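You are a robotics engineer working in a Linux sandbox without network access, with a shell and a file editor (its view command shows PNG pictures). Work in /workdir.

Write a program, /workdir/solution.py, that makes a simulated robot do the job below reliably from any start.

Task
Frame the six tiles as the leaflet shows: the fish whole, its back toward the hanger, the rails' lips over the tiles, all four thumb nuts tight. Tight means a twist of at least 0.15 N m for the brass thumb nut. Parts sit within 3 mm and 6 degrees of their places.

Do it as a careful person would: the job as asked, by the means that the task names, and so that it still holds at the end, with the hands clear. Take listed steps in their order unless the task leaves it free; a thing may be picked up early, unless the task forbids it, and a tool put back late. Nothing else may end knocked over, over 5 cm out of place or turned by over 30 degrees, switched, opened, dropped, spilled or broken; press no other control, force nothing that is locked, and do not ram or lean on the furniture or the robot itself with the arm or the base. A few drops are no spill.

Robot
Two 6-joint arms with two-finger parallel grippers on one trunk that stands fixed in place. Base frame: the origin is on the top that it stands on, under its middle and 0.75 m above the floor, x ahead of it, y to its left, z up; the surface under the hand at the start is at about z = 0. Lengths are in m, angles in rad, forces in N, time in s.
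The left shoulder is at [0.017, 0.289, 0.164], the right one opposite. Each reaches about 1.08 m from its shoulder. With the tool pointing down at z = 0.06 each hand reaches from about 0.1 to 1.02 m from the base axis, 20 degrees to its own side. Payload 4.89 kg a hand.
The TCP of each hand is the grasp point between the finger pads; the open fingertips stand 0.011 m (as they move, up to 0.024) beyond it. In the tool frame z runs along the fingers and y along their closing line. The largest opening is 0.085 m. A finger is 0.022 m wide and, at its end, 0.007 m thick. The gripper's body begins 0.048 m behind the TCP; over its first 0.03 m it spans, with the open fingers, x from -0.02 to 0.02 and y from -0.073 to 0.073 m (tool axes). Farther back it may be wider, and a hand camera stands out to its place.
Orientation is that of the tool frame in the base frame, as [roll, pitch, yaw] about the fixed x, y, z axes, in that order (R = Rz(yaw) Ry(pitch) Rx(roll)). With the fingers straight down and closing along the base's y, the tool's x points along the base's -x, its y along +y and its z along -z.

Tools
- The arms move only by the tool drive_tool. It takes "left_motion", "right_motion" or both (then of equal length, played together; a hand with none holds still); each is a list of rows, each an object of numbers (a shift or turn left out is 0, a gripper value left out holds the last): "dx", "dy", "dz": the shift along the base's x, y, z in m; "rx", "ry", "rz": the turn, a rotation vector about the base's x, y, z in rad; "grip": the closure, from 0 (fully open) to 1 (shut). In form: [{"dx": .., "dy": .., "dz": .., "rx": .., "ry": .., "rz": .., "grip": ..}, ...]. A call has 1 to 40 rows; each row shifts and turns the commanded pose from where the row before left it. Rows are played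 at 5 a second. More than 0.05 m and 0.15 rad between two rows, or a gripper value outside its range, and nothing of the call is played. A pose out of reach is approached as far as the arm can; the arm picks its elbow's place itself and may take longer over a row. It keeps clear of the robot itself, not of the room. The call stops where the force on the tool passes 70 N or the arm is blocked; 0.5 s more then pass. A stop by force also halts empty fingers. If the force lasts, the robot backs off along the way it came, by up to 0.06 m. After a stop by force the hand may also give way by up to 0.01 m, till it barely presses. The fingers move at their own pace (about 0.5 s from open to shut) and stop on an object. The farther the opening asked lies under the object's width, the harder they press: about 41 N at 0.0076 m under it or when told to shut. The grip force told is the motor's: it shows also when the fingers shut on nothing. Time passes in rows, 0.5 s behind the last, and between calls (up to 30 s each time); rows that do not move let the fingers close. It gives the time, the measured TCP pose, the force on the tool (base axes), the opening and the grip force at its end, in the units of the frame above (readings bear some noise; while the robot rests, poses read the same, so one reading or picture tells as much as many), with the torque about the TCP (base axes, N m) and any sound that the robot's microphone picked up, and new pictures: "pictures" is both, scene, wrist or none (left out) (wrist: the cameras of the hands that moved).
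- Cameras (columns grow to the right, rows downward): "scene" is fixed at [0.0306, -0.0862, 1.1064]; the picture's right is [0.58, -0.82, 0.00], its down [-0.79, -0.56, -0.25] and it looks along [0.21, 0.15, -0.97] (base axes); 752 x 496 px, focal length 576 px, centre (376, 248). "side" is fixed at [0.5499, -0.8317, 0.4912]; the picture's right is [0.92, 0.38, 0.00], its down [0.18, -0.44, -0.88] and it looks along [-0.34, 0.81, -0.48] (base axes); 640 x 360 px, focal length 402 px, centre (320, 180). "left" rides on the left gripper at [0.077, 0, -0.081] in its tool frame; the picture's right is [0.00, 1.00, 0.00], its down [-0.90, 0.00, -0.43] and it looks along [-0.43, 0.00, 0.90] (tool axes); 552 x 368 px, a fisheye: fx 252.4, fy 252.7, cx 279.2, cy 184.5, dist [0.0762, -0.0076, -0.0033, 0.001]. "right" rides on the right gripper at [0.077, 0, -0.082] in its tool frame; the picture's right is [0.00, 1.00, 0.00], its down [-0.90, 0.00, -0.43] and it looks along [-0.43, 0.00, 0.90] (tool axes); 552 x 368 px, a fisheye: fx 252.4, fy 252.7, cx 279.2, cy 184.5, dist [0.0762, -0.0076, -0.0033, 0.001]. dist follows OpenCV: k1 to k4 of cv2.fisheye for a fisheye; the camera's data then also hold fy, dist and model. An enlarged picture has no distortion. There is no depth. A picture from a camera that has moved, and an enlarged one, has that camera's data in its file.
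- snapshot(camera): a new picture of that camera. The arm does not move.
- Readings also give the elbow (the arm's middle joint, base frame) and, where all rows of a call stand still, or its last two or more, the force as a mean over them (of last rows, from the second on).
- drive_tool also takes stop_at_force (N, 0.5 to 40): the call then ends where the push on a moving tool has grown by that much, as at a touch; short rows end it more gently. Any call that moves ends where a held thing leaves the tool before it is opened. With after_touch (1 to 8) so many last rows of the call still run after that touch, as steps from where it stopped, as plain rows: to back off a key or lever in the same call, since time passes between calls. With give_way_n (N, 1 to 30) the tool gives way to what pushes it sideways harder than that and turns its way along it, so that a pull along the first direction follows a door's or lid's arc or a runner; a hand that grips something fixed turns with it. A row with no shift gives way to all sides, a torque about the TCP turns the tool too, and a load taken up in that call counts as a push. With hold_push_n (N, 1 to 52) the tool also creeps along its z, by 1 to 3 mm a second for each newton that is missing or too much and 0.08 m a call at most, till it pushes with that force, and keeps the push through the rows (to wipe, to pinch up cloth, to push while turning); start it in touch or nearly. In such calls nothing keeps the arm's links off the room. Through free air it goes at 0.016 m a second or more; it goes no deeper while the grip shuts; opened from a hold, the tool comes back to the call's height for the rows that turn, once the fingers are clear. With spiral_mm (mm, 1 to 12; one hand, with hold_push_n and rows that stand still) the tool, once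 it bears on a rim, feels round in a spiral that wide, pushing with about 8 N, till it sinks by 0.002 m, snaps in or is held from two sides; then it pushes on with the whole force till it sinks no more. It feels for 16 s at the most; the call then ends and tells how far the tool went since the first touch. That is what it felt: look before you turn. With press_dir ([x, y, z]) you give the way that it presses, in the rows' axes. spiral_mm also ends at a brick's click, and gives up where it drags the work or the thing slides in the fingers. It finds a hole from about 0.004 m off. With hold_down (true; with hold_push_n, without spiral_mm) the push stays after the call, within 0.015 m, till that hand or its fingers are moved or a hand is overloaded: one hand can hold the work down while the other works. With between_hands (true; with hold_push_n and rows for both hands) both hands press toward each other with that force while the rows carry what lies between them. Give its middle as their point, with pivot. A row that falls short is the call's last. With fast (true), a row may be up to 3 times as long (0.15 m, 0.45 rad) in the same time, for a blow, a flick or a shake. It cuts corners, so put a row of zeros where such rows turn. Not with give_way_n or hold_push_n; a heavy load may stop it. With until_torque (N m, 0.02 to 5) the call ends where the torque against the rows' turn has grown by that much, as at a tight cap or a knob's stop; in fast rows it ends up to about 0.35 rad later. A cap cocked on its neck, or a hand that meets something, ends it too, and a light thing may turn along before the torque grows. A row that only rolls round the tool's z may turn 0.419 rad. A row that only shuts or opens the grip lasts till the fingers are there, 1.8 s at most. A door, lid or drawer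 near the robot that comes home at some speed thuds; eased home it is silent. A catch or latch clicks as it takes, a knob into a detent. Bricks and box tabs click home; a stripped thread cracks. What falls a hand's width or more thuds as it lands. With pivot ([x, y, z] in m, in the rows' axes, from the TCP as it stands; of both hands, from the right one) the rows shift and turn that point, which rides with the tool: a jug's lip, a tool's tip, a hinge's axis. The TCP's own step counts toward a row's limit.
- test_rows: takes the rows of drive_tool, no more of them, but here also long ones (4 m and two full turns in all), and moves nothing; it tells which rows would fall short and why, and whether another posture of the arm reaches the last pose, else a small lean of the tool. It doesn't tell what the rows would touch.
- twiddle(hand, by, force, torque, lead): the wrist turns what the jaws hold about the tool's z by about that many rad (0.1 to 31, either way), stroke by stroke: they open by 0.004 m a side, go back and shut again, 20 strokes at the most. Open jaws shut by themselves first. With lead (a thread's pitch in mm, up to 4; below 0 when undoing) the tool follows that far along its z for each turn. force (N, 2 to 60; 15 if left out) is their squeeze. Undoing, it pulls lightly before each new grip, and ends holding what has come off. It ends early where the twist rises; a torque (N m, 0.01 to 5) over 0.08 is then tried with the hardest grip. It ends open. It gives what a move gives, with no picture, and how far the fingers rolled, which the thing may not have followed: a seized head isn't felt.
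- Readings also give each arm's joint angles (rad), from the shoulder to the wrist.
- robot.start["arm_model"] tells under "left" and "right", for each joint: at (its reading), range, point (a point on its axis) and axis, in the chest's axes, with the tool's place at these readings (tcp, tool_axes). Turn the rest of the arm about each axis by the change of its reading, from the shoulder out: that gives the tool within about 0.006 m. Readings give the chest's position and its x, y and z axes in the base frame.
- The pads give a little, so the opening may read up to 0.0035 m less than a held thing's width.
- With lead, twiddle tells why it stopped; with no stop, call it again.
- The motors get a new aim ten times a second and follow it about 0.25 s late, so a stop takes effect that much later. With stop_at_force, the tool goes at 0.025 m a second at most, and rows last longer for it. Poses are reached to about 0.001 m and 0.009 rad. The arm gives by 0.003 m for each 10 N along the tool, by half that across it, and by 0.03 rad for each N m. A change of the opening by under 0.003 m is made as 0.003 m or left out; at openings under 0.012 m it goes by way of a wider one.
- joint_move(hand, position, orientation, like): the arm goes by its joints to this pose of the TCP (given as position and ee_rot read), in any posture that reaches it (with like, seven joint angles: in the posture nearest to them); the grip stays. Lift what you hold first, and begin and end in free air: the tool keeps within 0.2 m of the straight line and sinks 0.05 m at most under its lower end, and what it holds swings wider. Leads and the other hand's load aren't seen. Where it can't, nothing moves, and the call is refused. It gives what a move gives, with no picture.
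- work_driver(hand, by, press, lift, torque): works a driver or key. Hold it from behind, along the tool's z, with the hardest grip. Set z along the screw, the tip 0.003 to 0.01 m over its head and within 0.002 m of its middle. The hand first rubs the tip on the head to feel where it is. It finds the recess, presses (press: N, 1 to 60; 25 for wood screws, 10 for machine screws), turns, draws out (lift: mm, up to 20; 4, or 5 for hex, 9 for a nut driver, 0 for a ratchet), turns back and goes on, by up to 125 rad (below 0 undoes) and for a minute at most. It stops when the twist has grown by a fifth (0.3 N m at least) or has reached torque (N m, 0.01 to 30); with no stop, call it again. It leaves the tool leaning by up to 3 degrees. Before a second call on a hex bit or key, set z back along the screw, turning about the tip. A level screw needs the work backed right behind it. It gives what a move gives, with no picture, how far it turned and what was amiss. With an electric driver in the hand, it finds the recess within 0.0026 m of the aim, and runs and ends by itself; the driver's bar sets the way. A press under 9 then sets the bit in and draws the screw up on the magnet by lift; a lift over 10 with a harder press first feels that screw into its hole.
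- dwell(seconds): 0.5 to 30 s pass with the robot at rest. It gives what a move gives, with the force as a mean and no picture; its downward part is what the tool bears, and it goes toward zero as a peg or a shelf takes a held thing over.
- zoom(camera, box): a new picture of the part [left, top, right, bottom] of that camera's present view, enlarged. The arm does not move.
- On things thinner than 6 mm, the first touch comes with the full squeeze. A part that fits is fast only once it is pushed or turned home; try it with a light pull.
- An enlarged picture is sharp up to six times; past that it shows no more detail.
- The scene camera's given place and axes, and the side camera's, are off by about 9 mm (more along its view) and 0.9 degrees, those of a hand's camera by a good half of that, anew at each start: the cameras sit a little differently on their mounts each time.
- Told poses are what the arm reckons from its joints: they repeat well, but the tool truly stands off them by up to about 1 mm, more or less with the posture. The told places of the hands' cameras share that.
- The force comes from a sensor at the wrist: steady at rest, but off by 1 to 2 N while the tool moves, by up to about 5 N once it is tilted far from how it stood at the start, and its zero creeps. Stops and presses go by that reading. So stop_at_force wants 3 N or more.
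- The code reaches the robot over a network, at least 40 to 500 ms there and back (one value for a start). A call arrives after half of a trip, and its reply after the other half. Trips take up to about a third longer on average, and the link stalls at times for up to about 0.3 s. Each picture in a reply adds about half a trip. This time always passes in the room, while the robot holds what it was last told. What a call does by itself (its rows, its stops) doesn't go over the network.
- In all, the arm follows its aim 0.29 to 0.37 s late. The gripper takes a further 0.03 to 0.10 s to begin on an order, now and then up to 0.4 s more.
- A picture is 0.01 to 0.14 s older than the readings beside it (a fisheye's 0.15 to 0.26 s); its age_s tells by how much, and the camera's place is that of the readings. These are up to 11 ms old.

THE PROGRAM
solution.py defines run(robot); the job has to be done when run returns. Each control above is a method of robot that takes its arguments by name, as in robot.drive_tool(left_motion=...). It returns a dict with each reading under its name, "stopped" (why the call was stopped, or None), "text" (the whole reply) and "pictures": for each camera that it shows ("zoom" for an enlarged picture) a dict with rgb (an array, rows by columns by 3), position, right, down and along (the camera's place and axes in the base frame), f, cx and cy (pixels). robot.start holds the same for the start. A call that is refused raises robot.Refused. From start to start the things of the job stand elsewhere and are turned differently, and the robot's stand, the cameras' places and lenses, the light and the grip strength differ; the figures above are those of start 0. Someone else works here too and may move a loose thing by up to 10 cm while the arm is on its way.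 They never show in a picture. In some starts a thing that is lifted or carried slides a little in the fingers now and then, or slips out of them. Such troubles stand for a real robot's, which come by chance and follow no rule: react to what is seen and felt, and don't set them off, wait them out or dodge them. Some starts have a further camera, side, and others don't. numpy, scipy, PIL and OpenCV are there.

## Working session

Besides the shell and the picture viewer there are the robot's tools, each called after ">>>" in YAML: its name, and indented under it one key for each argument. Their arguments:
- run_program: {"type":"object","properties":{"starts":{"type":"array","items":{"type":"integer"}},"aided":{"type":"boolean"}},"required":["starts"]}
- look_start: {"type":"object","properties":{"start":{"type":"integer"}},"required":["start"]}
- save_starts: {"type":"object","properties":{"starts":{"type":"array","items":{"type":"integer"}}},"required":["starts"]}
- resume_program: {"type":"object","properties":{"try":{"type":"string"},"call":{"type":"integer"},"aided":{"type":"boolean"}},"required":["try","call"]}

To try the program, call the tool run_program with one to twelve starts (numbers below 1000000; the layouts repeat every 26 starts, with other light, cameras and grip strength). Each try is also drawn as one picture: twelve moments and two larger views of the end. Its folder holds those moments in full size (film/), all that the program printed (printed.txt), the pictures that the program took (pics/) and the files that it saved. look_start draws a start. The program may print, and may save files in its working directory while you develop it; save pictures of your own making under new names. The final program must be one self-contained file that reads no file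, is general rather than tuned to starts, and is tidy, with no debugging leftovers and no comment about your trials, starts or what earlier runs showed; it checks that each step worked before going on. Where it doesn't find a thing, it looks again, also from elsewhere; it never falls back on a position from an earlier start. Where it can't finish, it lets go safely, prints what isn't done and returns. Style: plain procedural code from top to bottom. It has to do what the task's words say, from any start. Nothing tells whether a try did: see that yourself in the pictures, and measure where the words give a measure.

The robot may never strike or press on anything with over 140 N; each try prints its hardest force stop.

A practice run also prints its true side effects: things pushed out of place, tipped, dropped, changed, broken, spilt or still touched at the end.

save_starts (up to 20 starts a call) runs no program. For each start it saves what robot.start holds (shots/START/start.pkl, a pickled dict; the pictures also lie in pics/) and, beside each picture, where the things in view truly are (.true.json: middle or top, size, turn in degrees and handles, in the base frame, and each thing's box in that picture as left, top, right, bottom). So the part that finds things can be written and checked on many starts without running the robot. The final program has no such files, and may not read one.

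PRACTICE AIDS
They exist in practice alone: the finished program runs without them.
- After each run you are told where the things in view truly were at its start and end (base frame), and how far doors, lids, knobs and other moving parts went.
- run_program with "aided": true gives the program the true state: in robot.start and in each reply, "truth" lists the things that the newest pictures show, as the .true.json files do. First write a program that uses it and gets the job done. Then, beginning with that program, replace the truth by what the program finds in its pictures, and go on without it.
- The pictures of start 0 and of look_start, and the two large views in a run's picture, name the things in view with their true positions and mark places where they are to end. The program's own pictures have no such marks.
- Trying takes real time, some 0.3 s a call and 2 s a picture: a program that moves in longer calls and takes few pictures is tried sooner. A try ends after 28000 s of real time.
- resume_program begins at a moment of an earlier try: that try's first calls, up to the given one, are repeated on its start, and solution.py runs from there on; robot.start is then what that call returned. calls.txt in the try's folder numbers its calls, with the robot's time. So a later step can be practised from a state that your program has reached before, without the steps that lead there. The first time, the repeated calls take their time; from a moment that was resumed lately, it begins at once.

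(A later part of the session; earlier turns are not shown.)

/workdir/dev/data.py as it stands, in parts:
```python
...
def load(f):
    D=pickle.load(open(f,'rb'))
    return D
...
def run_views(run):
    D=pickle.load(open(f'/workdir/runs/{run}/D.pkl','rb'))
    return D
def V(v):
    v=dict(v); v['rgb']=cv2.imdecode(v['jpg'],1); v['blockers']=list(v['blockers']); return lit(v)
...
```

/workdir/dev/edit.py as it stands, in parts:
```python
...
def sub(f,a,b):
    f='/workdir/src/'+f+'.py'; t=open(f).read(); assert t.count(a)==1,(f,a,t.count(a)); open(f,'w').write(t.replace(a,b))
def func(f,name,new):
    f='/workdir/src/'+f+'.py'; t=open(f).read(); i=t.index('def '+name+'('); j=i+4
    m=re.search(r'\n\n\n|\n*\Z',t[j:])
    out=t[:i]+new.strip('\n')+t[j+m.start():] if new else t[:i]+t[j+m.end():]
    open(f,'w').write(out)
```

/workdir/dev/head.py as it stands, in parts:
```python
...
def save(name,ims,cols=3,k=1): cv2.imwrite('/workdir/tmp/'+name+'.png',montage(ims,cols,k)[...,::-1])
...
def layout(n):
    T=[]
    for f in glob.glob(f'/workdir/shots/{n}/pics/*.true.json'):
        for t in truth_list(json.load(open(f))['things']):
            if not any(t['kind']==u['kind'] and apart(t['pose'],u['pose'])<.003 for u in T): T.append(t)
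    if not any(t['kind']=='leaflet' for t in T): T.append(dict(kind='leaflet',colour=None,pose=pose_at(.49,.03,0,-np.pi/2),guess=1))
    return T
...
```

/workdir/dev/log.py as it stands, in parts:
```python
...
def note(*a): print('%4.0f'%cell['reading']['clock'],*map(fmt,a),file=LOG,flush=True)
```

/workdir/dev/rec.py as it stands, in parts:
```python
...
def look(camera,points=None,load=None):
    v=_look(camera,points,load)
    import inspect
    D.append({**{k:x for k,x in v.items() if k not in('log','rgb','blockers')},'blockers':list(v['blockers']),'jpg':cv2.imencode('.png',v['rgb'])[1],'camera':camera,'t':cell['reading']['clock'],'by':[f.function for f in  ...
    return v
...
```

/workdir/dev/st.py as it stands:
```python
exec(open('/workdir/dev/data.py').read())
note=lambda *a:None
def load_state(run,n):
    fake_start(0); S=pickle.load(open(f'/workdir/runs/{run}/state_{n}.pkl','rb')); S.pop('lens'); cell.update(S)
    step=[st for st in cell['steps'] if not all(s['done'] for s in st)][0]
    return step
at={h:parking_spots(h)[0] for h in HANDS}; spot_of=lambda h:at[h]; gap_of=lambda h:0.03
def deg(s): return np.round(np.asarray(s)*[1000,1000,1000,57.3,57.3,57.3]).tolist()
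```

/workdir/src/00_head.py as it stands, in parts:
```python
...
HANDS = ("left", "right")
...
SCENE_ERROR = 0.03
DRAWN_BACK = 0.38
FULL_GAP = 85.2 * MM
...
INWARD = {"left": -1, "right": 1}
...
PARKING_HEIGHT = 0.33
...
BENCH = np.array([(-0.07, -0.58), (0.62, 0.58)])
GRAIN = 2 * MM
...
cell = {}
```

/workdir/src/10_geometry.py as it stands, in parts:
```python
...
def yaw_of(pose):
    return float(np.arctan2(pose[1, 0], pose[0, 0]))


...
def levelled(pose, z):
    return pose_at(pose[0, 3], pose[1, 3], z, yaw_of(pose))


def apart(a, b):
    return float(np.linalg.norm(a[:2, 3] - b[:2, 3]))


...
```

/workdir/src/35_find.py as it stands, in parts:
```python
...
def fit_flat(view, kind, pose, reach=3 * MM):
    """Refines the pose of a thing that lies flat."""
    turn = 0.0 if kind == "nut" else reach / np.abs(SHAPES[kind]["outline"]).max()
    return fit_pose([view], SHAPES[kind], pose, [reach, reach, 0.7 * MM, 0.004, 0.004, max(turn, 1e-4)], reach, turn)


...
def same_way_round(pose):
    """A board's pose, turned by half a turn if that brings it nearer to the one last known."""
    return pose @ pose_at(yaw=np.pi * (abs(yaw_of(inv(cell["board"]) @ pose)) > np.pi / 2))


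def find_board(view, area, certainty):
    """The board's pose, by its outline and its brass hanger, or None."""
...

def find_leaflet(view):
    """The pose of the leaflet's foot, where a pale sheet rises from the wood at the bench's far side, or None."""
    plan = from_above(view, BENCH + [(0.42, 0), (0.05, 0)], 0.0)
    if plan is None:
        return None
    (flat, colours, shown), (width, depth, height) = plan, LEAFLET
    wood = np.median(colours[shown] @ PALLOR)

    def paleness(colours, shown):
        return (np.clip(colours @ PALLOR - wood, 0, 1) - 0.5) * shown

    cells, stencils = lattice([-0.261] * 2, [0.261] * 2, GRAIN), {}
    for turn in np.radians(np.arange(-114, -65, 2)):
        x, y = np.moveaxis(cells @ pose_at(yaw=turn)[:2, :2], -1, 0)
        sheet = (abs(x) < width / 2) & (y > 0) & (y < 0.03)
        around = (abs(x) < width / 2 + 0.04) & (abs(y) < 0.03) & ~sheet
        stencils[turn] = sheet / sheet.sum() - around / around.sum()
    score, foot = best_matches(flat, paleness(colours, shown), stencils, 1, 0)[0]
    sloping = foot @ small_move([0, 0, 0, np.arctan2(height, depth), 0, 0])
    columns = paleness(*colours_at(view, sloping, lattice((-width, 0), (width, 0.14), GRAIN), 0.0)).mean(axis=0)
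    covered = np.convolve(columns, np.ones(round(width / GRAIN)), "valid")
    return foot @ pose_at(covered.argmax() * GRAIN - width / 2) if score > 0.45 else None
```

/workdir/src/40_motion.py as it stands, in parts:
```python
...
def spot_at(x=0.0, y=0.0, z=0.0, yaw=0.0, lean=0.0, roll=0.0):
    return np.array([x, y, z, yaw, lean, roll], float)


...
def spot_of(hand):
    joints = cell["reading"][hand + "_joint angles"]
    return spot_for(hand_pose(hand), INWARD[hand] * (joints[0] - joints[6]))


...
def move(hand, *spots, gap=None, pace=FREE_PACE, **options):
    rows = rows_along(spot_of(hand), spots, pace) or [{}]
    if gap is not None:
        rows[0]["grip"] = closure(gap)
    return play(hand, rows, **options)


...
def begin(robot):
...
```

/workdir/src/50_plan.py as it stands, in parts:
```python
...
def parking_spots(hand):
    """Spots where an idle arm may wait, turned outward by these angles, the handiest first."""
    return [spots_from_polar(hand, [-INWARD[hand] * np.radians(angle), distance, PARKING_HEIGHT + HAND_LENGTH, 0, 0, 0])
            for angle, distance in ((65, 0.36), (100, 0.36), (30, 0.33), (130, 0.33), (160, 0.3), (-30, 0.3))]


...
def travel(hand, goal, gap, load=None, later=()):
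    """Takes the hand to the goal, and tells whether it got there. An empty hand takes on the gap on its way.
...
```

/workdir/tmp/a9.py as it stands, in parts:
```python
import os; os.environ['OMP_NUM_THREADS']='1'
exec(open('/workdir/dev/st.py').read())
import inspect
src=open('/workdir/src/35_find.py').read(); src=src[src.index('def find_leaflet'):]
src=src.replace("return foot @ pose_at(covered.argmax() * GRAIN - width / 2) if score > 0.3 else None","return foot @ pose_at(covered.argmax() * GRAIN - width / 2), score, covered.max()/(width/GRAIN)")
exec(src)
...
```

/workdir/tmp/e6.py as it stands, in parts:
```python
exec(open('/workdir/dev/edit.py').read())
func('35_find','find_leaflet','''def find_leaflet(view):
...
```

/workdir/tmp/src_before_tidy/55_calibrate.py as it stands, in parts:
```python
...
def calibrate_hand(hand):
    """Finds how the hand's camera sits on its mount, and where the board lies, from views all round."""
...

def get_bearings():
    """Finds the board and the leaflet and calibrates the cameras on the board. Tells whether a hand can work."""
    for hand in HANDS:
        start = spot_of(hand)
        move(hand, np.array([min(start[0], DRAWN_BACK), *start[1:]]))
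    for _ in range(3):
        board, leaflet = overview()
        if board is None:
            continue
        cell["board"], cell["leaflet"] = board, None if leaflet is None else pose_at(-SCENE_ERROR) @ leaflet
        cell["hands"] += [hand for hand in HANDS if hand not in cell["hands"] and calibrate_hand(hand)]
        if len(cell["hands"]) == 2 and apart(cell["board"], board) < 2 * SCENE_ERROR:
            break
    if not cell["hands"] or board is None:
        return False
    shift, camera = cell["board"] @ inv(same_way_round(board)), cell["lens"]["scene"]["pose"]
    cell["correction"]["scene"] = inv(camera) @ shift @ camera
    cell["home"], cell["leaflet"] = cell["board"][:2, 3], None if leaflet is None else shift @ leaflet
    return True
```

```bash
cd /workdir; cat > tmp/b3.py <<'E'
exec(open('/workdir/dev/st.py').read())
for n in range(26):
    L=layout(n)
    t=[t for t in L if t['kind']=='leaflet'][0]; b=[t for t in L if t['kind']=='board'][0]
    print(n,np.round(t['pose'][:2,3],3),round(np.degrees(yaw_of(t['pose']))),'guess' in t,'| board',np.round(b['pose'][:2,3],3))
for h in HANDS: print([deg(s) for s in parking_spots(h)])
E
python3 tmp/b3.py; cat dev/head.py; cat dev/build.sh; cat dev/rec.py; grep -n "scene" src/*.py; sed -n 106,135p src/00_head.py; tail -60 src/90_job.py
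```

```text
0 [0.532 0.006] -90 False | board [ 0.32  -0.123]
1 [0.532 0.088] -89 False | board [0.29  0.058]
2 [ 0.522 -0.03 ] -90 False | board [ 0.234 -0.001]
3 [0.521 0.018] -93 False | board [0.224 0.02 ]
4 [0.49 0.03] -90 True | board [0.255 0.02 ]
5 [ 0.526 -0.096] -89 False | board [ 0.283 -0.04 ]
6 [ 0.518 -0.015] -91 False | board [0.304 0.029]
7 [ 0.46  -0.026] -93 False | board [ 0.183 -0.006]
8 [ 0.528 -0.134] -90 False | board [ 0.191 -0.153]
9 [ 0.535 -0.027] -91 False | board [ 0.337 -0.039]
10 [ 0.526 -0.045] -90 False | board [ 0.254 -0.018]
11 [0.532 0.033] -90 False | board [0.324 0.01 ]
12 [ 0.472 -0.03 ] -90 False | board [ 0.264 -0.056]
13 [0.49 0.03] -90 True | board [0.305 0.02 ]
14 [ 0.524 -0.036] -89 False | board [ 0.298 -0.028]
15 [ 0.532 -0.029] -89 False | board [ 0.289 -0.031]
16 [0.515 0.067] -89 False | board [0.366 0.052]
17 [ 0.515 -0.147] -91 False | board [ 0.301 -0.015]
18 [ 0.476 -0.021] -91 False | board [0.266 0.024]
19 [0.476 0.033] -92 False | board [0.242 0.021]
20 [ 0.52 -0.06] -88 False | board [ 0.305 -0.03 ]
21 [ 0.522 -0.03 ] -90 False | board [0.342 0.039]
22 [ 0.529 -0.051] -91 False | board [ 0.341 -0.102]
23 [ 0.514 -0.035] -92 False | board [0.175 0.033]
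24 [0.489 0.038] -86 False | board [0.243 0.071]
25 [0.504 0.001] -86 False | board [0.236 0.059]
[[323.0, 666.0, 330.0, 65.0, 0.0, 0.0], [134.0, 772.0, 330.0, 100.0, 0.0, 0.0], [388.0, 455.0, 330.0, 30.0, 0.0, 0.0], [-31.0, 737.0, 330.0, 130.0, 0.0, 0.0], [-146.0, 638.0, 330.0, 160.0, 0.0, 0.0], [225.0, 170.0, 330.0, -30.0, 0.0, 0.0]]
[[323.0, -666.0, 330.0, -65.0, 0.0, 0.0], [134.0, -772.0, 330.0, -100.0, 0.0, 0.0], [388.0, -455.0, 330.0, -30.0, 0.0, 0.0], [-31.0, -737.0, 330.0, -130.0, 0.0, 0.0], [-146.0, -638.0, 330.0, -160.0, 0.0, 0.0], [225.0, -170.0, 330.0, 30.0, 0.0, 0.0]]
import glob,pickle,sys
for f in sorted(glob.glob('/workdir/src/*.py')): exec(compile(open(f).read(),f,'exec'))
sys.path.insert(0,'/workdir/dev')
from tile import tile as montage
def ortho(view,pose,z,x0,x1,y0,y1,res):
    xs=np.arange(x0,x1,res)+res/2; ys=np.arange(y1,y0,-res)-res/2
    X,Y=np.meshgrid(xs,ys); P=np.stack([X,Y,0*X+z],-1)
    return sample(view['rgb'],project(view,moved(pose,P)))
def overlay(view,shape,pose,k=1,img=None,col=(255,0,0)):
    im=cv2.resize(view['rgb'],None,fx=k,fy=k,interpolation=cv2.INTER_CUBIC) if img is None else img
    p,d,r=edge_samples(view,shape,pose)
    for u in project(view,moved(pose,p)): cv2.circle(im,tuple(int(a) for a in np.round(((u+.5)*k-.5)*16)),10,col,-1,cv2.LINE_AA,4)
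    return im
def save(name,ims,cols=3,k=1): cv2.imwrite('/workdir/tmp/'+name+'.png',montage(ims,cols,k)[...,::-1])
import json,time
exec(open('/workdir/dev/truth.py').read())
def layout(n):
    T=[]
    for f in glob.glob(f'/workdir/shots/{n}/pics/*.true.json'):
        for t in truth_list(json.load(open(f))['things']):
            if not any(t['kind']==u['kind'] and apart(t['pose'],u['pose'])<.003 for u in T): T.append(t)
    if not any(t['kind']=='leaflet' for t in T): T.append(dict(kind='leaflet',colour=None,pose=pose_at(.49,.03,0,-np.pi/2),guess=1))
    return T
def fake_start(n):
    class R: start=pickle.load(open(f'/workdir/shots/{n}/start.pkl','rb'))
    begin(R); return R
#!/bin/bash
# usage: build.sh [extra files...]
cd /workdir; (for f in src/*.py "$@"; do cat $f; echo; done) | python3 -c "
import sys,re
t=sys.stdin.read()
t=re.sub(r'\n+(# -{20,})',r'\n\n\n\1',t).rstrip()+'\n'
open('solution.py','w').write(t)"
python3 -m py_compile solution.py
_look=look
def look(camera,points=None,load=None):
    v=_look(camera,points,load)
    import inspect
    D.append({**{k:x for k,x in v.items() if k not in('log','rgb','blockers')},'blockers':list(v['blockers']),'jpg':cv2.imencode('.png',v['rgb'])[1],'camera':camera,'t':cell['reading']['clock'],'by':[f.function for f in inspect.stack(0)[1:4]],'board':cell['board'],'filled':[s['name'] for st in cell['steps'] for s in st if s['filled']],'truth':TRUTH[0]})
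    return v
TRUTH=[None]
_call=call
def call(name,**a):
    r=_call(name,**a)
    if 'truth' in r: TRUTH[0]=r['truth']
    s=r.get('stopped')
    if s and 'grew by' not in s and 'as much as was asked' not in s: note('STOP',s[:150])
    if 'sound' in r.get('text','').lower(): note('SOUND',[x for x in r['text'].split('\n') if 'sound' in x.lower()])
    return r
_run=run
def run(robot):
    try: _run(robot)
    except SystemExit: print('gave up')
    finally: pickle.dump(D,open('D.pkl','wb'))

NCALL=[0]
_call2=call
def call(name,**a):
    NCALL[0]+=1
    return _call2(name,**a)
def dump_state():
    S={k:v for k,v in cell.items() if k not in('robot','reading')}
    S['lens']={k:{**{a:b for a,b in v.items() if a not in('log','rgb')},'size':v['rgb'].shape} for k,v in cell['lens'].items()}
    pickle.dump(S,open('state_%d.pkl'%NCALL[0],'wb'))
_work_on=work_on
def work_on(slots):
    dump_state(); note('STATE',NCALL[0],slots[0]['name'],'real %d'%(time.time()-T0))
    if cell['searches']>=2 or time.time()-T0>3600: note('GIVE UP'); raise SystemExit
    return _work_on(slots)
T0=time.time()
src/55_calibrate.py:12:def scene_views():
src/55_calibrate.py:13:    """The scene camera's views with the arms parked in one way after another, as each way hides other things."""
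src/55_calibrate.py:17:        yield look("scene")
src/55_calibrate.py:21:    """The board and the leaflet as the scene camera sees them; None for one that it doesn't find."""
src/55_calibrate.py:23:    for view in scene_views():
src/55_calibrate.py:110:    shift, camera = cell["board"] @ inv(same_way_round(board)), cell["lens"]["scene"]["pose"]
src/55_calibrate.py:111:    cell["correction"]["scene"] = inv(camera) @ shift @ camera
src/60_survey.py:107:    for views in (hand_views(near), scene_views()):
src/80_handle.py:212:    """Measures the board from over where it was; failing that, from over where the scene camera shows it."""
src/80_handle.py:216:        poses = (find_board(view, BENCH, 0.45) for view in scene_views())
BENCH = np.array([(-0.07, -0.58), (0.62, 0.58)])
GRAIN = 2 * MM
STEEPEST_SLANT = np.radians(52)

# For each kind: how well its outline has to match, and how like it the thing has to look.
CERTAINTY = {"tile": (0.55, 0.6), "long rail": (0.62, 0.35), "short rail": (0.62, 0.35), "nut": (0.7, 0.65)}
TINTS = {"tile": (0, 0, 0), "long rail": (-1, -2, 0), "short rail": (-1, -2, 0), "nut": (0, 4, -4)}
KIT = {"tile": 6, "long rail": 2, "short rail": 2, "nut": 4}

# Where the left hand stands to look over its half of the bench, as x, y and yaw; the right hand mirrors it.
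LOOKOUTS = [(0.37, 0.11, 0), (0.38, 0.36, 0), (0.3, 0.38, np.pi), (0.13, 0.2, np.pi / 2), (0.19, 0.08, np.pi),
            (0.24, 0.24, 0), (0.45, 0.33, np.pi / 2), (0.22, 0.46, np.pi), (0.1, 0.14, -np.pi / 2)]
LOOKOUT_HEIGHT = 0.22
FAN = (0, 0.4, -0.4, 0.8, -0.8)
GLANCES = np.array([(0.02, 0.045, 0.02), (-0.05, 0, 0.03), (0.02, -0.045, 0.02), (0.05, 0, 0.04)])
PATCHES = list(product((0.08, 0.24, 0.4), np.arange(-0.48, 0.49, 0.16)))
STRAY_REACH = 0.13
HEAVIEST_PART = 1.7
STEEPEST_BIND = 0.35
SHOVE = 25 * MM

# For each kind: the shift, height, tilt and turn within which a part that has fallen counts as lying in a slot.
SLOT_REACH = {"tile": (11 * MM, 3.5 * MM, 0.08, 0.25), "short rail": (3 * MM, 2.5 * MM, 0.06, 0.05),
              "long rail": (3 * MM, 2.5 * MM, 0.06, 0.05), "nut": (2 * MM, 7.5 * MM, 0.12, np.inf)}
MOST_ATTEMPTS = 30
MOST_SEARCHES = 2
OUTLOOKS = np.float32([(np.sqrt(1 - z * z) * np.cos(2.4 * n), np.sqrt(1 - z * z) * np.sin(2.4 * n), z)
                       for n, z in enumerate(np.linspace(-0.99, 0.99, 100))])

cell = {}
        cell["failures"].append((hand, plan["pick"]))
    if not options:
        shove(min(parts, key=lies_flat))


def work_on(step):
    """Makes one attempt to get on with a step."""
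    unfinished = [slot for slot in step if slot["filled"] and not slot["done"]]
    if unfinished:
        return revisit(unfinished[0])
    make_sure(step)
    if not all_at_hand(step) and cell["searches"] < MOST_SEARCHES:
        look_for(step)
    elif cell["shaken"] and all(map(lies_flat, cell["parts"])):
        doubt_tiles()
    else:
        fill(step)


def slots_done():
    return sum(slot["done"] for step in cell["steps"] for slot in step)


def assemble():
    """Works on the first step that isn't done, again and again, for as long as the job gets on."""
    roomy, most_done, setbacks = FAR_AWAY, 0, 0
    while setbacks < MOST_ATTEMPTS:
        steps, done = [step for step in cell["steps"] if not all(slot["done"] for slot in step)], slots_done()
        if not steps:
            return
        if differ(roomy, cell["board"], DRIFT, 0.04) and (not cramped() or tow_board() or setbacks > 1):
            roomy = cell["board"]
        work_on(steps[0])
        cell["attempts"] += 1
        setbacks = 0 if slots_done() > most_done else setbacks + (slots_done() <= done)
        most_done = max(most_done, slots_done())


def stand_clear():
    """Sets down whatever a hand still holds, and parks the arms."""
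    for hand in HANDS:
        if gap_of(hand) > 5 * MM and cell["reading"][hand + "_finger_force"] > 10:
            lower(hand, 0.02, 4)
            let_go(hand, gap_of(hand) + 5 * MM)
    for hand in HANDS + HANDS[:1]:
        park(hand, parking_spots(hand)[0])


def run(robot):
    begin(robot)
    try:
        if get_bearings():
            search(kit_complete)
            assemble()
    except robot.Refused as refusal:
        print("The robot refused a call:", refusal)
    stand_clear()
    undone = [slot["name"] + (" (laid, but not checked off)" if slot["filled"] else "")
              for step in cell["steps"] for slot in step if not slot["done"]]
    print("Not done: " + ", ".join(undone) if undone else "The frame is finished.")
```

```bash
cd /workdir; cat > tmp/b4.py <<'E'
exec(open('/workdir/dev/st.py').read())
out={}
for d in sorted(glob.glob('/workdir/runs/0[345]*_start*')):
    n=int(d.split('start')[-1])
    if n in out or not os.path.exists(d+'/D.pkl'): continue
    D=run_views(d.split('/')[-1])
    vs=[v for v in D if v['by'][0]=='hand_views' and v['t']<260 and abs(v['hand'][0,3]-.37)<.01 and abs(abs(v['hand'][1,3])-.11)<.01]
    sc=[v for v in D if v['camera']=='scene'][:3]
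    if sc and sc[0]['t']<40: out[n]=(vs[:2],sc)
    del D
pickle.dump(out,open('/workdir/tmp/leafviews.pkl','wb'))
print(len(out),[ (n,len(v[0]),len(v[1])) for n,v in out.items()])
save('lv',[V(v)['rgb'] for n in list(out)[-6:] for v in out[n][0]],3,1)
E
sed -i '1i import os' tmp/b4.py; time python3 tmp/b4.py
```

```text
79 [(10, 2, 1), (20, 2, 1), (21, 2, 1), (3, 2, 1), (27, 2, 1), (28, 2, 1), (30, 2, 1), (32, 2, 1), (34, 2, 3), (39, 2, 1), (40, 1, 1), (41, 2, 1), (42, 2, 1), (43, 2, 1), (44, 2, 1), (45, 2, 3), (46, 1, 1), (47, 2, 1), (48, 2, 1), (49, 2, 1), (50, 2, 1), (51, 2, 1), (52, 2, 1), (53, 2, 1), (54, 2, 1), (55, 2, 1), (56, 2, 1), (57, 2, 1), (58, 2, 1), (59, 2, 1), (60, 2, 2), (61, 2, 3), (62, 2, 1), (63, 2, 1), (64, 2, 1), (65, 2, 1), (66, 1, 1), (67, 2, 1), (68, 2, 1), (69, 2, 1), (70, 2, 1), (71, 2, 1), (85, 2, 1), (72, 2, 1), (73, 2, 1), (74, 2, 1), (75, 2, 1), (76, 2, 1), (77, 2, 1), (78, 2, 1), (79, 2, 2), (80, 2, 1), (81, 2, 1), (82, 2, 1), (83, 2, 1), (84, 2, 1), (86, 2, 1), (87, 2, 1), (88, 2, 1), (89, 2, 1), (90, 2, 1), (91, 2, 1), (92, 1, 1), (93, 2, 1), (94, 2, 1), (95, 2, 1), (100, 2, 1), (101, 2, 1), (102, 2, 1), (103, 2, 1), (104, 2, 1), (105, 2, 1), (106, 2, 1), (107, 2, 1), (96, 2, 1), (97, 2, 1), (98, 2, 1), (99, 2, 1), (125, 2, 3)]
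real	0m6.382s
user	0m2.321s
sys	0m2.947s
```

View /workdir/tmp/lv.png

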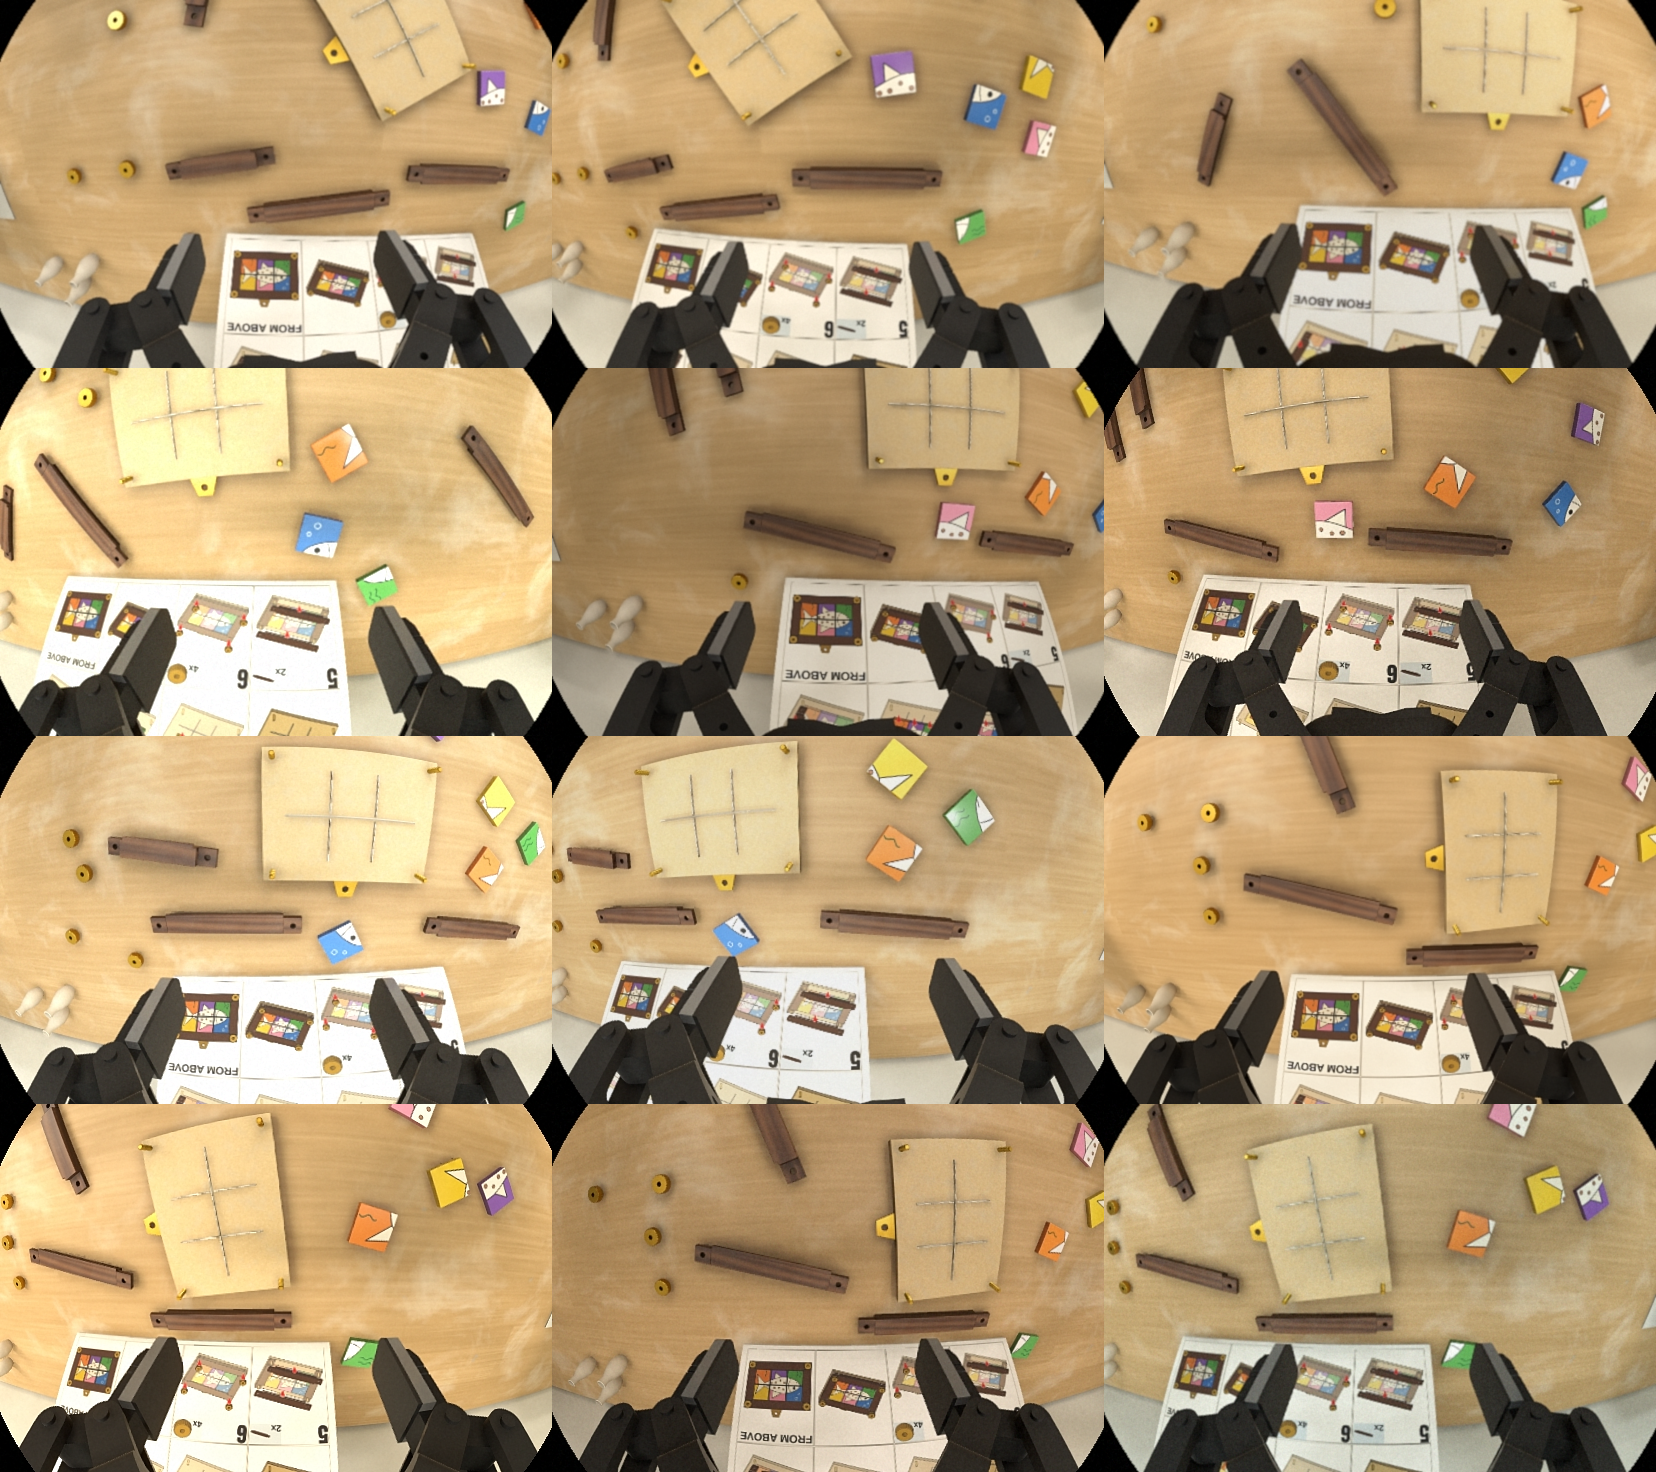

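```bash
cd /workdir; cat > tmp/b5.py <<'E'
import os; os.environ['OMP_NUM_THREADS']='1'
exec(open('/workdir/dev/st.py').read())
src=open('/workdir/src/35_find.py').read(); src=src[src.index('def find_leaflet'):]
src=src.replace("if score > 0.45 else None",", score, covered.max()/(width/GRAIN)")
exec(src)
data=pickle.load(open('/workdir/tmp/leafviews.pkl','rb'))
def job(n):
    out=[]
    t=[t for t in layout(n%26) if t['kind']=='leaflet'][0]
    for v in data[n][0]+data[n][1][:1]:
        v=V(v)
        p,s,c=find_leaflet(v)
        out.append((n,v['camera'],'guess' in t,*np.round((inv(t['pose'])@p)[:2,3]*1000).tolist(),float(round(np.degrees(yaw_of(inv(t['pose'])@p)),1)),round(float(s),2),round(float(c),2)))
    return out
from multiprocessing import Pool
with Pool(2) as P: R=[r for o in P.map(job,list(data)) for r in o]
for cam in ('left','right','scene'):
    A=np.array([r[3:] for r in R if r[1]==cam and not r[2]])
    print(cam,len(A)); print(np.round(np.percentile(A,[0,5,50,95,100],axis=0),2))
for r in R:
    if not r[2] and (abs(r[3])>20 or abs(r[4])>15 or r[6]<.5): print(r)
E
time python3 tmp/b5.py
```

```text
left 69
[[-2.   -2.   -1.    0.54  0.06]
 [-1.    0.   -1.    0.6   0.09]
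 [ 2.    2.    0.    0.75  0.13]
 [ 8.2   4.    1.    0.88  0.21]
 [28.    5.    1.    0.89  0.23]]
right 73
[[-9.   -2.   -1.    0.53  0.06]
 [-6.    0.   -1.    0.61  0.09]
 [-1.    2.    0.    0.73  0.13]
 [ 6.    4.    1.    0.84  0.19]
 [ 7.    5.    1.    0.87  0.22]]
scene 73
[[-184.   -133.     -2.      0.5     0.25]
 [ -26.4   -22.8    -2.      0.69    0.3 ]
 [   0.      3.      0.      0.8     0.34]
 [  15.6    23.6     1.      0.86    0.38]
 [  26.     31.      2.      0.89    0.45]]
(27, 'left', False, 28.0, -0.0, -1.0, 0.55, 0.06)
(42, 'scene', False, -17.0, -18.0, -1.0, 0.69, 0.32)
(46, 'scene', False, 5.0, -24.0, -2.0, 0.83, 0.37)
(49, 'scene', False, 14.0, 29.0, -0.0, 0.89, 0.34)
(51, 'scene', False, 10.0, -18.0, -0.0, 0.88, 0.35)
(53, 'scene', False, 11.0, 18.0, -1.0, 0.8, 0.34)
(54, 'scene', False, 18.0, 16.0, 0.0, 0.8, 0.36)
(55, 'scene', False, -9.0, -17.0, -1.0, 0.77, 0.34)
(58, 'scene', False, 3.0, -22.0, -1.0, 0.71, 0.3)
(63, 'scene', False, -21.0, 14.0, 0.0, 0.81, 0.34)
(67, 'scene', False, -30.0, 11.0, 1.0, 0.78, 0.33)
(70, 'scene', False, 9.0, -31.0, -1.0, 0.81, 0.33)
(85, 'scene', False, -5.0, 26.0, -1.0, 0.86, 0.32)
(79, 'scene', False, -22.0, 1.0, -1.0, 0.72, 0.31)
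(84, 'scene', False, 5.0, -19.0, -1.0, 0.83, 0.36)
(86, 'scene', False, -14.0, 22.0, 0.0, 0.82, 0.34)
(90, 'scene', False, -24.0, 12.0, 0.0, 0.84, 0.38)
(94, 'scene', False, -19.0, -18.0, -1.0, 0.86, 0.31)
(95, 'scene', False, -32.0, 15.0, -1.0, 0.85, 0.3)
(103, 'scene', False, -11.0, -31.0, -0.0, 0.87, 0.32)
(104, 'scene', False, -34.0, 31.0, 0.0, 0.79, 0.25)
(106, 'scene', False, 26.0, 30.0, 0.0, 0.8, 0.36)
(97, 'scene', False, -11.0, 22.0, -0.0, 0.82, 0.37)
(125, 'scene', False, -184.0, -133.0, -2.0, 0.5, 0.45)
real	0m22.949s
user	0m41.820s
sys	0m2.195s
```

```bash
cd /workdir; sed -n 205,225p src/80_handle.py; cat dev/edit.py; grep -n "SCENE_ERROR\|islice\|overview" src/*.py; cat dev/log.py; grep -n "def spot_at" -A4 src/*.py
```

```text
    view["board"] = fine if fine_share > 0.6 else pose
    note("board", view["board"], share, fine_share, (inv(pose) @ fine)[:3, 3] * 1000)
    cell["board"] = levelled(view["board"], 0)
    return view


def find_board_again():
    """Measures the board from over where it was; failing that, from over where the scene camera shows it."""
    for _ in range(2):
        if any(locate_board(hand) for hand in islice(viewpoints(cell["board"], (4, 2, 6, 0, 8)), 3)):
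            return
        poses = (find_board(view, BENCH, 0.45) for view in scene_views())
        cell["board"] = next((pose for pose in poses if pose is not None), cell["board"])


def cramped():
    """Whether the board lies so that the hands have little room at a slot that is still to fill."""
    return any(all(put[0] < 0.5 for put in puts(slot)) for step in cell["steps"] for slot in vacant(step))


def towing_shift():
import re
def sub(f,a,b):
    f='/workdir/src/'+f+'.py'; t=open(f).read(); assert t.count(a)==1,(f,a,t.count(a)); open(f,'w').write(t.replace(a,b))
def func(f,name,new):
    f='/workdir/src/'+f+'.py'; t=open(f).read(); i=t.index('def '+name+'('); j=i+4
    m=re.search(r'\n\n\n|\n*\Z',t[j:])
    out=t[:i]+new.strip('\n')+t[j+m.start():] if new else t[:i]+t[j+m.end():]
    open(f,'w').write(out)
src/00_head.py:4:from itertools import islice, product
src/00_head.py:25:SCENE_ERROR = 0.03
src/37_stray.py:120:            for pose in islice(distinct(poses, marks, 4 * MM), 6)]
src/55_calibrate.py:20:def overview():
src/55_calibrate.py:101:        board, leaflet = overview()
src/55_calibrate.py:104:        cell["board"], cell["leaflet"] = board, None if leaflet is None else pose_at(-SCENE_ERROR) @ leaflet
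src/55_calibrate.py:106:        if len(cell["hands"]) == 2 and apart(cell["board"], board) < 2 * SCENE_ERROR:
src/70_choose.py:251:        places = list(islice((pose for pose in islice(free_places(part), 200 if ways_out else 0)
src/70_choose.py:257:            found += islice(handovers(ways_out, places), 3)
src/75_recover.py:31:    views = list(islice(close_views(rough, reach, np.roll((3, 5, 7, 1, 4, 2, 6), -cell["attempts"])), 3))
src/75_recover.py:63:    for view in islice(close_views(place, STRAY_REACH, np.roll((4, 6, 2, 0, 8), -cell["attempts"])), 3):
src/75_recover.py:70:    for rough in islice(rough_poses(views, kind, place), 3) if views else ():
src/80_handle.py:214:        if any(locate_board(hand) for hand in islice(viewpoints(cell["board"], (4, 2, 6, 0, 8)), 3)):
import pickle,time
D=[]; LOG=open('log.txt','w')
def fmt(a):
    if isinstance(a,np.ndarray) and a.shape==(4,4): return str(np.round(a[:3,3]*1000,1).tolist()+np.round(np.degrees(Rotation.from_matrix(a[:3,:3]).as_rotvec()),1).tolist())
    if isinstance(a,np.ndarray): return str(np.round(a,3).tolist())
    if isinstance(a,float): return '%.3g'%a
    return str(a)
def note(*a): print('%4.0f'%cell['reading']['clock'],*map(fmt,a),file=LOG,flush=True)
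src/40_motion.py:21:def spot_at(x=0.0, y=0.0, z=0.0, yaw=0.0, lean=0.0, roll=0.0):
src/40_motion.py-22-    return np.array([x, y, z, yaw, lean, roll], float)
src/40_motion.py-23-
src/40_motion.py-24-
src/40_motion.py-25-def pose_of(spot):
```

```bash
cd /workdir; cp -r src tmp/src_v3; cat > tmp/e1.py <<'E'
exec(open('/workdir/dev/edit.py').read())
func('55_calibrate','overview','''
def high_views():
    """The hands' views of the middle of the bench, from above all that stands on it."""
    for (x, y), hand in product(HIGH_LOOKOUTS, cell["hands"] or HANDS):
        if travel(hand, spot_at(x, -INWARD[hand] * y, PARKING_HEIGHT), FULL_GAP):
            yield look(hand)


def locate_leaflet():
    poses = (find_leaflet(view) for views in (high_views(), scene_views()) for view in views)
    cell["leaflet"] = next((pose for pose in poses if pose is not None), cell["leaflet"])
    note("leaflet", cell["leaflet"])


def board_from_afar(certainty):
    """Each distant view that shows the board, with the board's pose in it."""
    for view in (view for views in (scene_views(), high_views()) for view in views):
        pose = find_board(view, BENCH, certainty)
        if pose is not None:
            yield view, levelled(fit_flat(view, "board", pose)[0], 0)
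''')
func('55_calibrate','get_bearings','''
def get_bearings():
    """Finds the leaflet and the board and calibrates the cameras on the board. Tells whether a hand can work."""
    for hand in HANDS:
        start = spot_of(hand)
        move(hand, np.array([min(start[0], DRAWN_BACK), *start[1:]]))
    locate_leaflet()
    for view, board in islice(board_from_afar(0.65), 3):
        cell["board"] = board
        cell["hands"] += [hand for hand in HANDS if hand not in cell["hands"] and calibrate_hand(hand)]
        if len(cell["hands"]) == 2 and apart(cell["board"], board) < SCENE_ERROR:
            if "hand" not in view:
                shift = cell["board"] @ inv(same_way_round(board))
                cell["correction"]["scene"] = inv(view["pose"]) @ shift @ view["pose"]
            break
    if not cell["hands"]:
        return False
    cell["home"] = cell["board"][:2, 3]
    locate_leaflet()
    return True
''')
sub('80_handle','''from over where the scene camera shows it."""''','''from over where a distant view shows it."""''')
sub('80_handle','''        poses = (find_board(view, BENCH, 0.45) for view in scene_views())
        cell["board"] = next((pose for pose in poses if pose is not None), cell["board"])
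''','''        cell["board"] = next((pose for _, pose in board_from_afar(0.45)), cell["board"])
''')
sub('00_head','SCENE_ERROR = 0.03','SCENE_ERROR = 0.06')
sub('00_head','''LOOKOUT_HEIGHT = 0.22
''','''LOOKOUT_HEIGHT = 0.22
HIGH_LOOKOUTS = [(0.36, 0.14), (0.24, 0.17)]
''')
E
python3 tmp/e1.py
cat > dev/collect.py <<'E'
def run(robot):
    begin(robot)
    for hand in HANDS:
        start = spot_of(hand)
        move(hand, np.array([min(start[0], DRAWN_BACK), *start[1:]]))
    out=[]
    for v in high_views():
        out.append({**{k:x for k,x in v.items() if k not in('log','rgb')},'jpg':cv2.imencode('.png',v['rgb'])[1]})
    print(len(out), cell['reading']['clock'])
    pickle.dump(out,open('H.pkl','wb'))
E
dev/build.sh dev/log.py dev/collect.py
```

```text
(no output)
```

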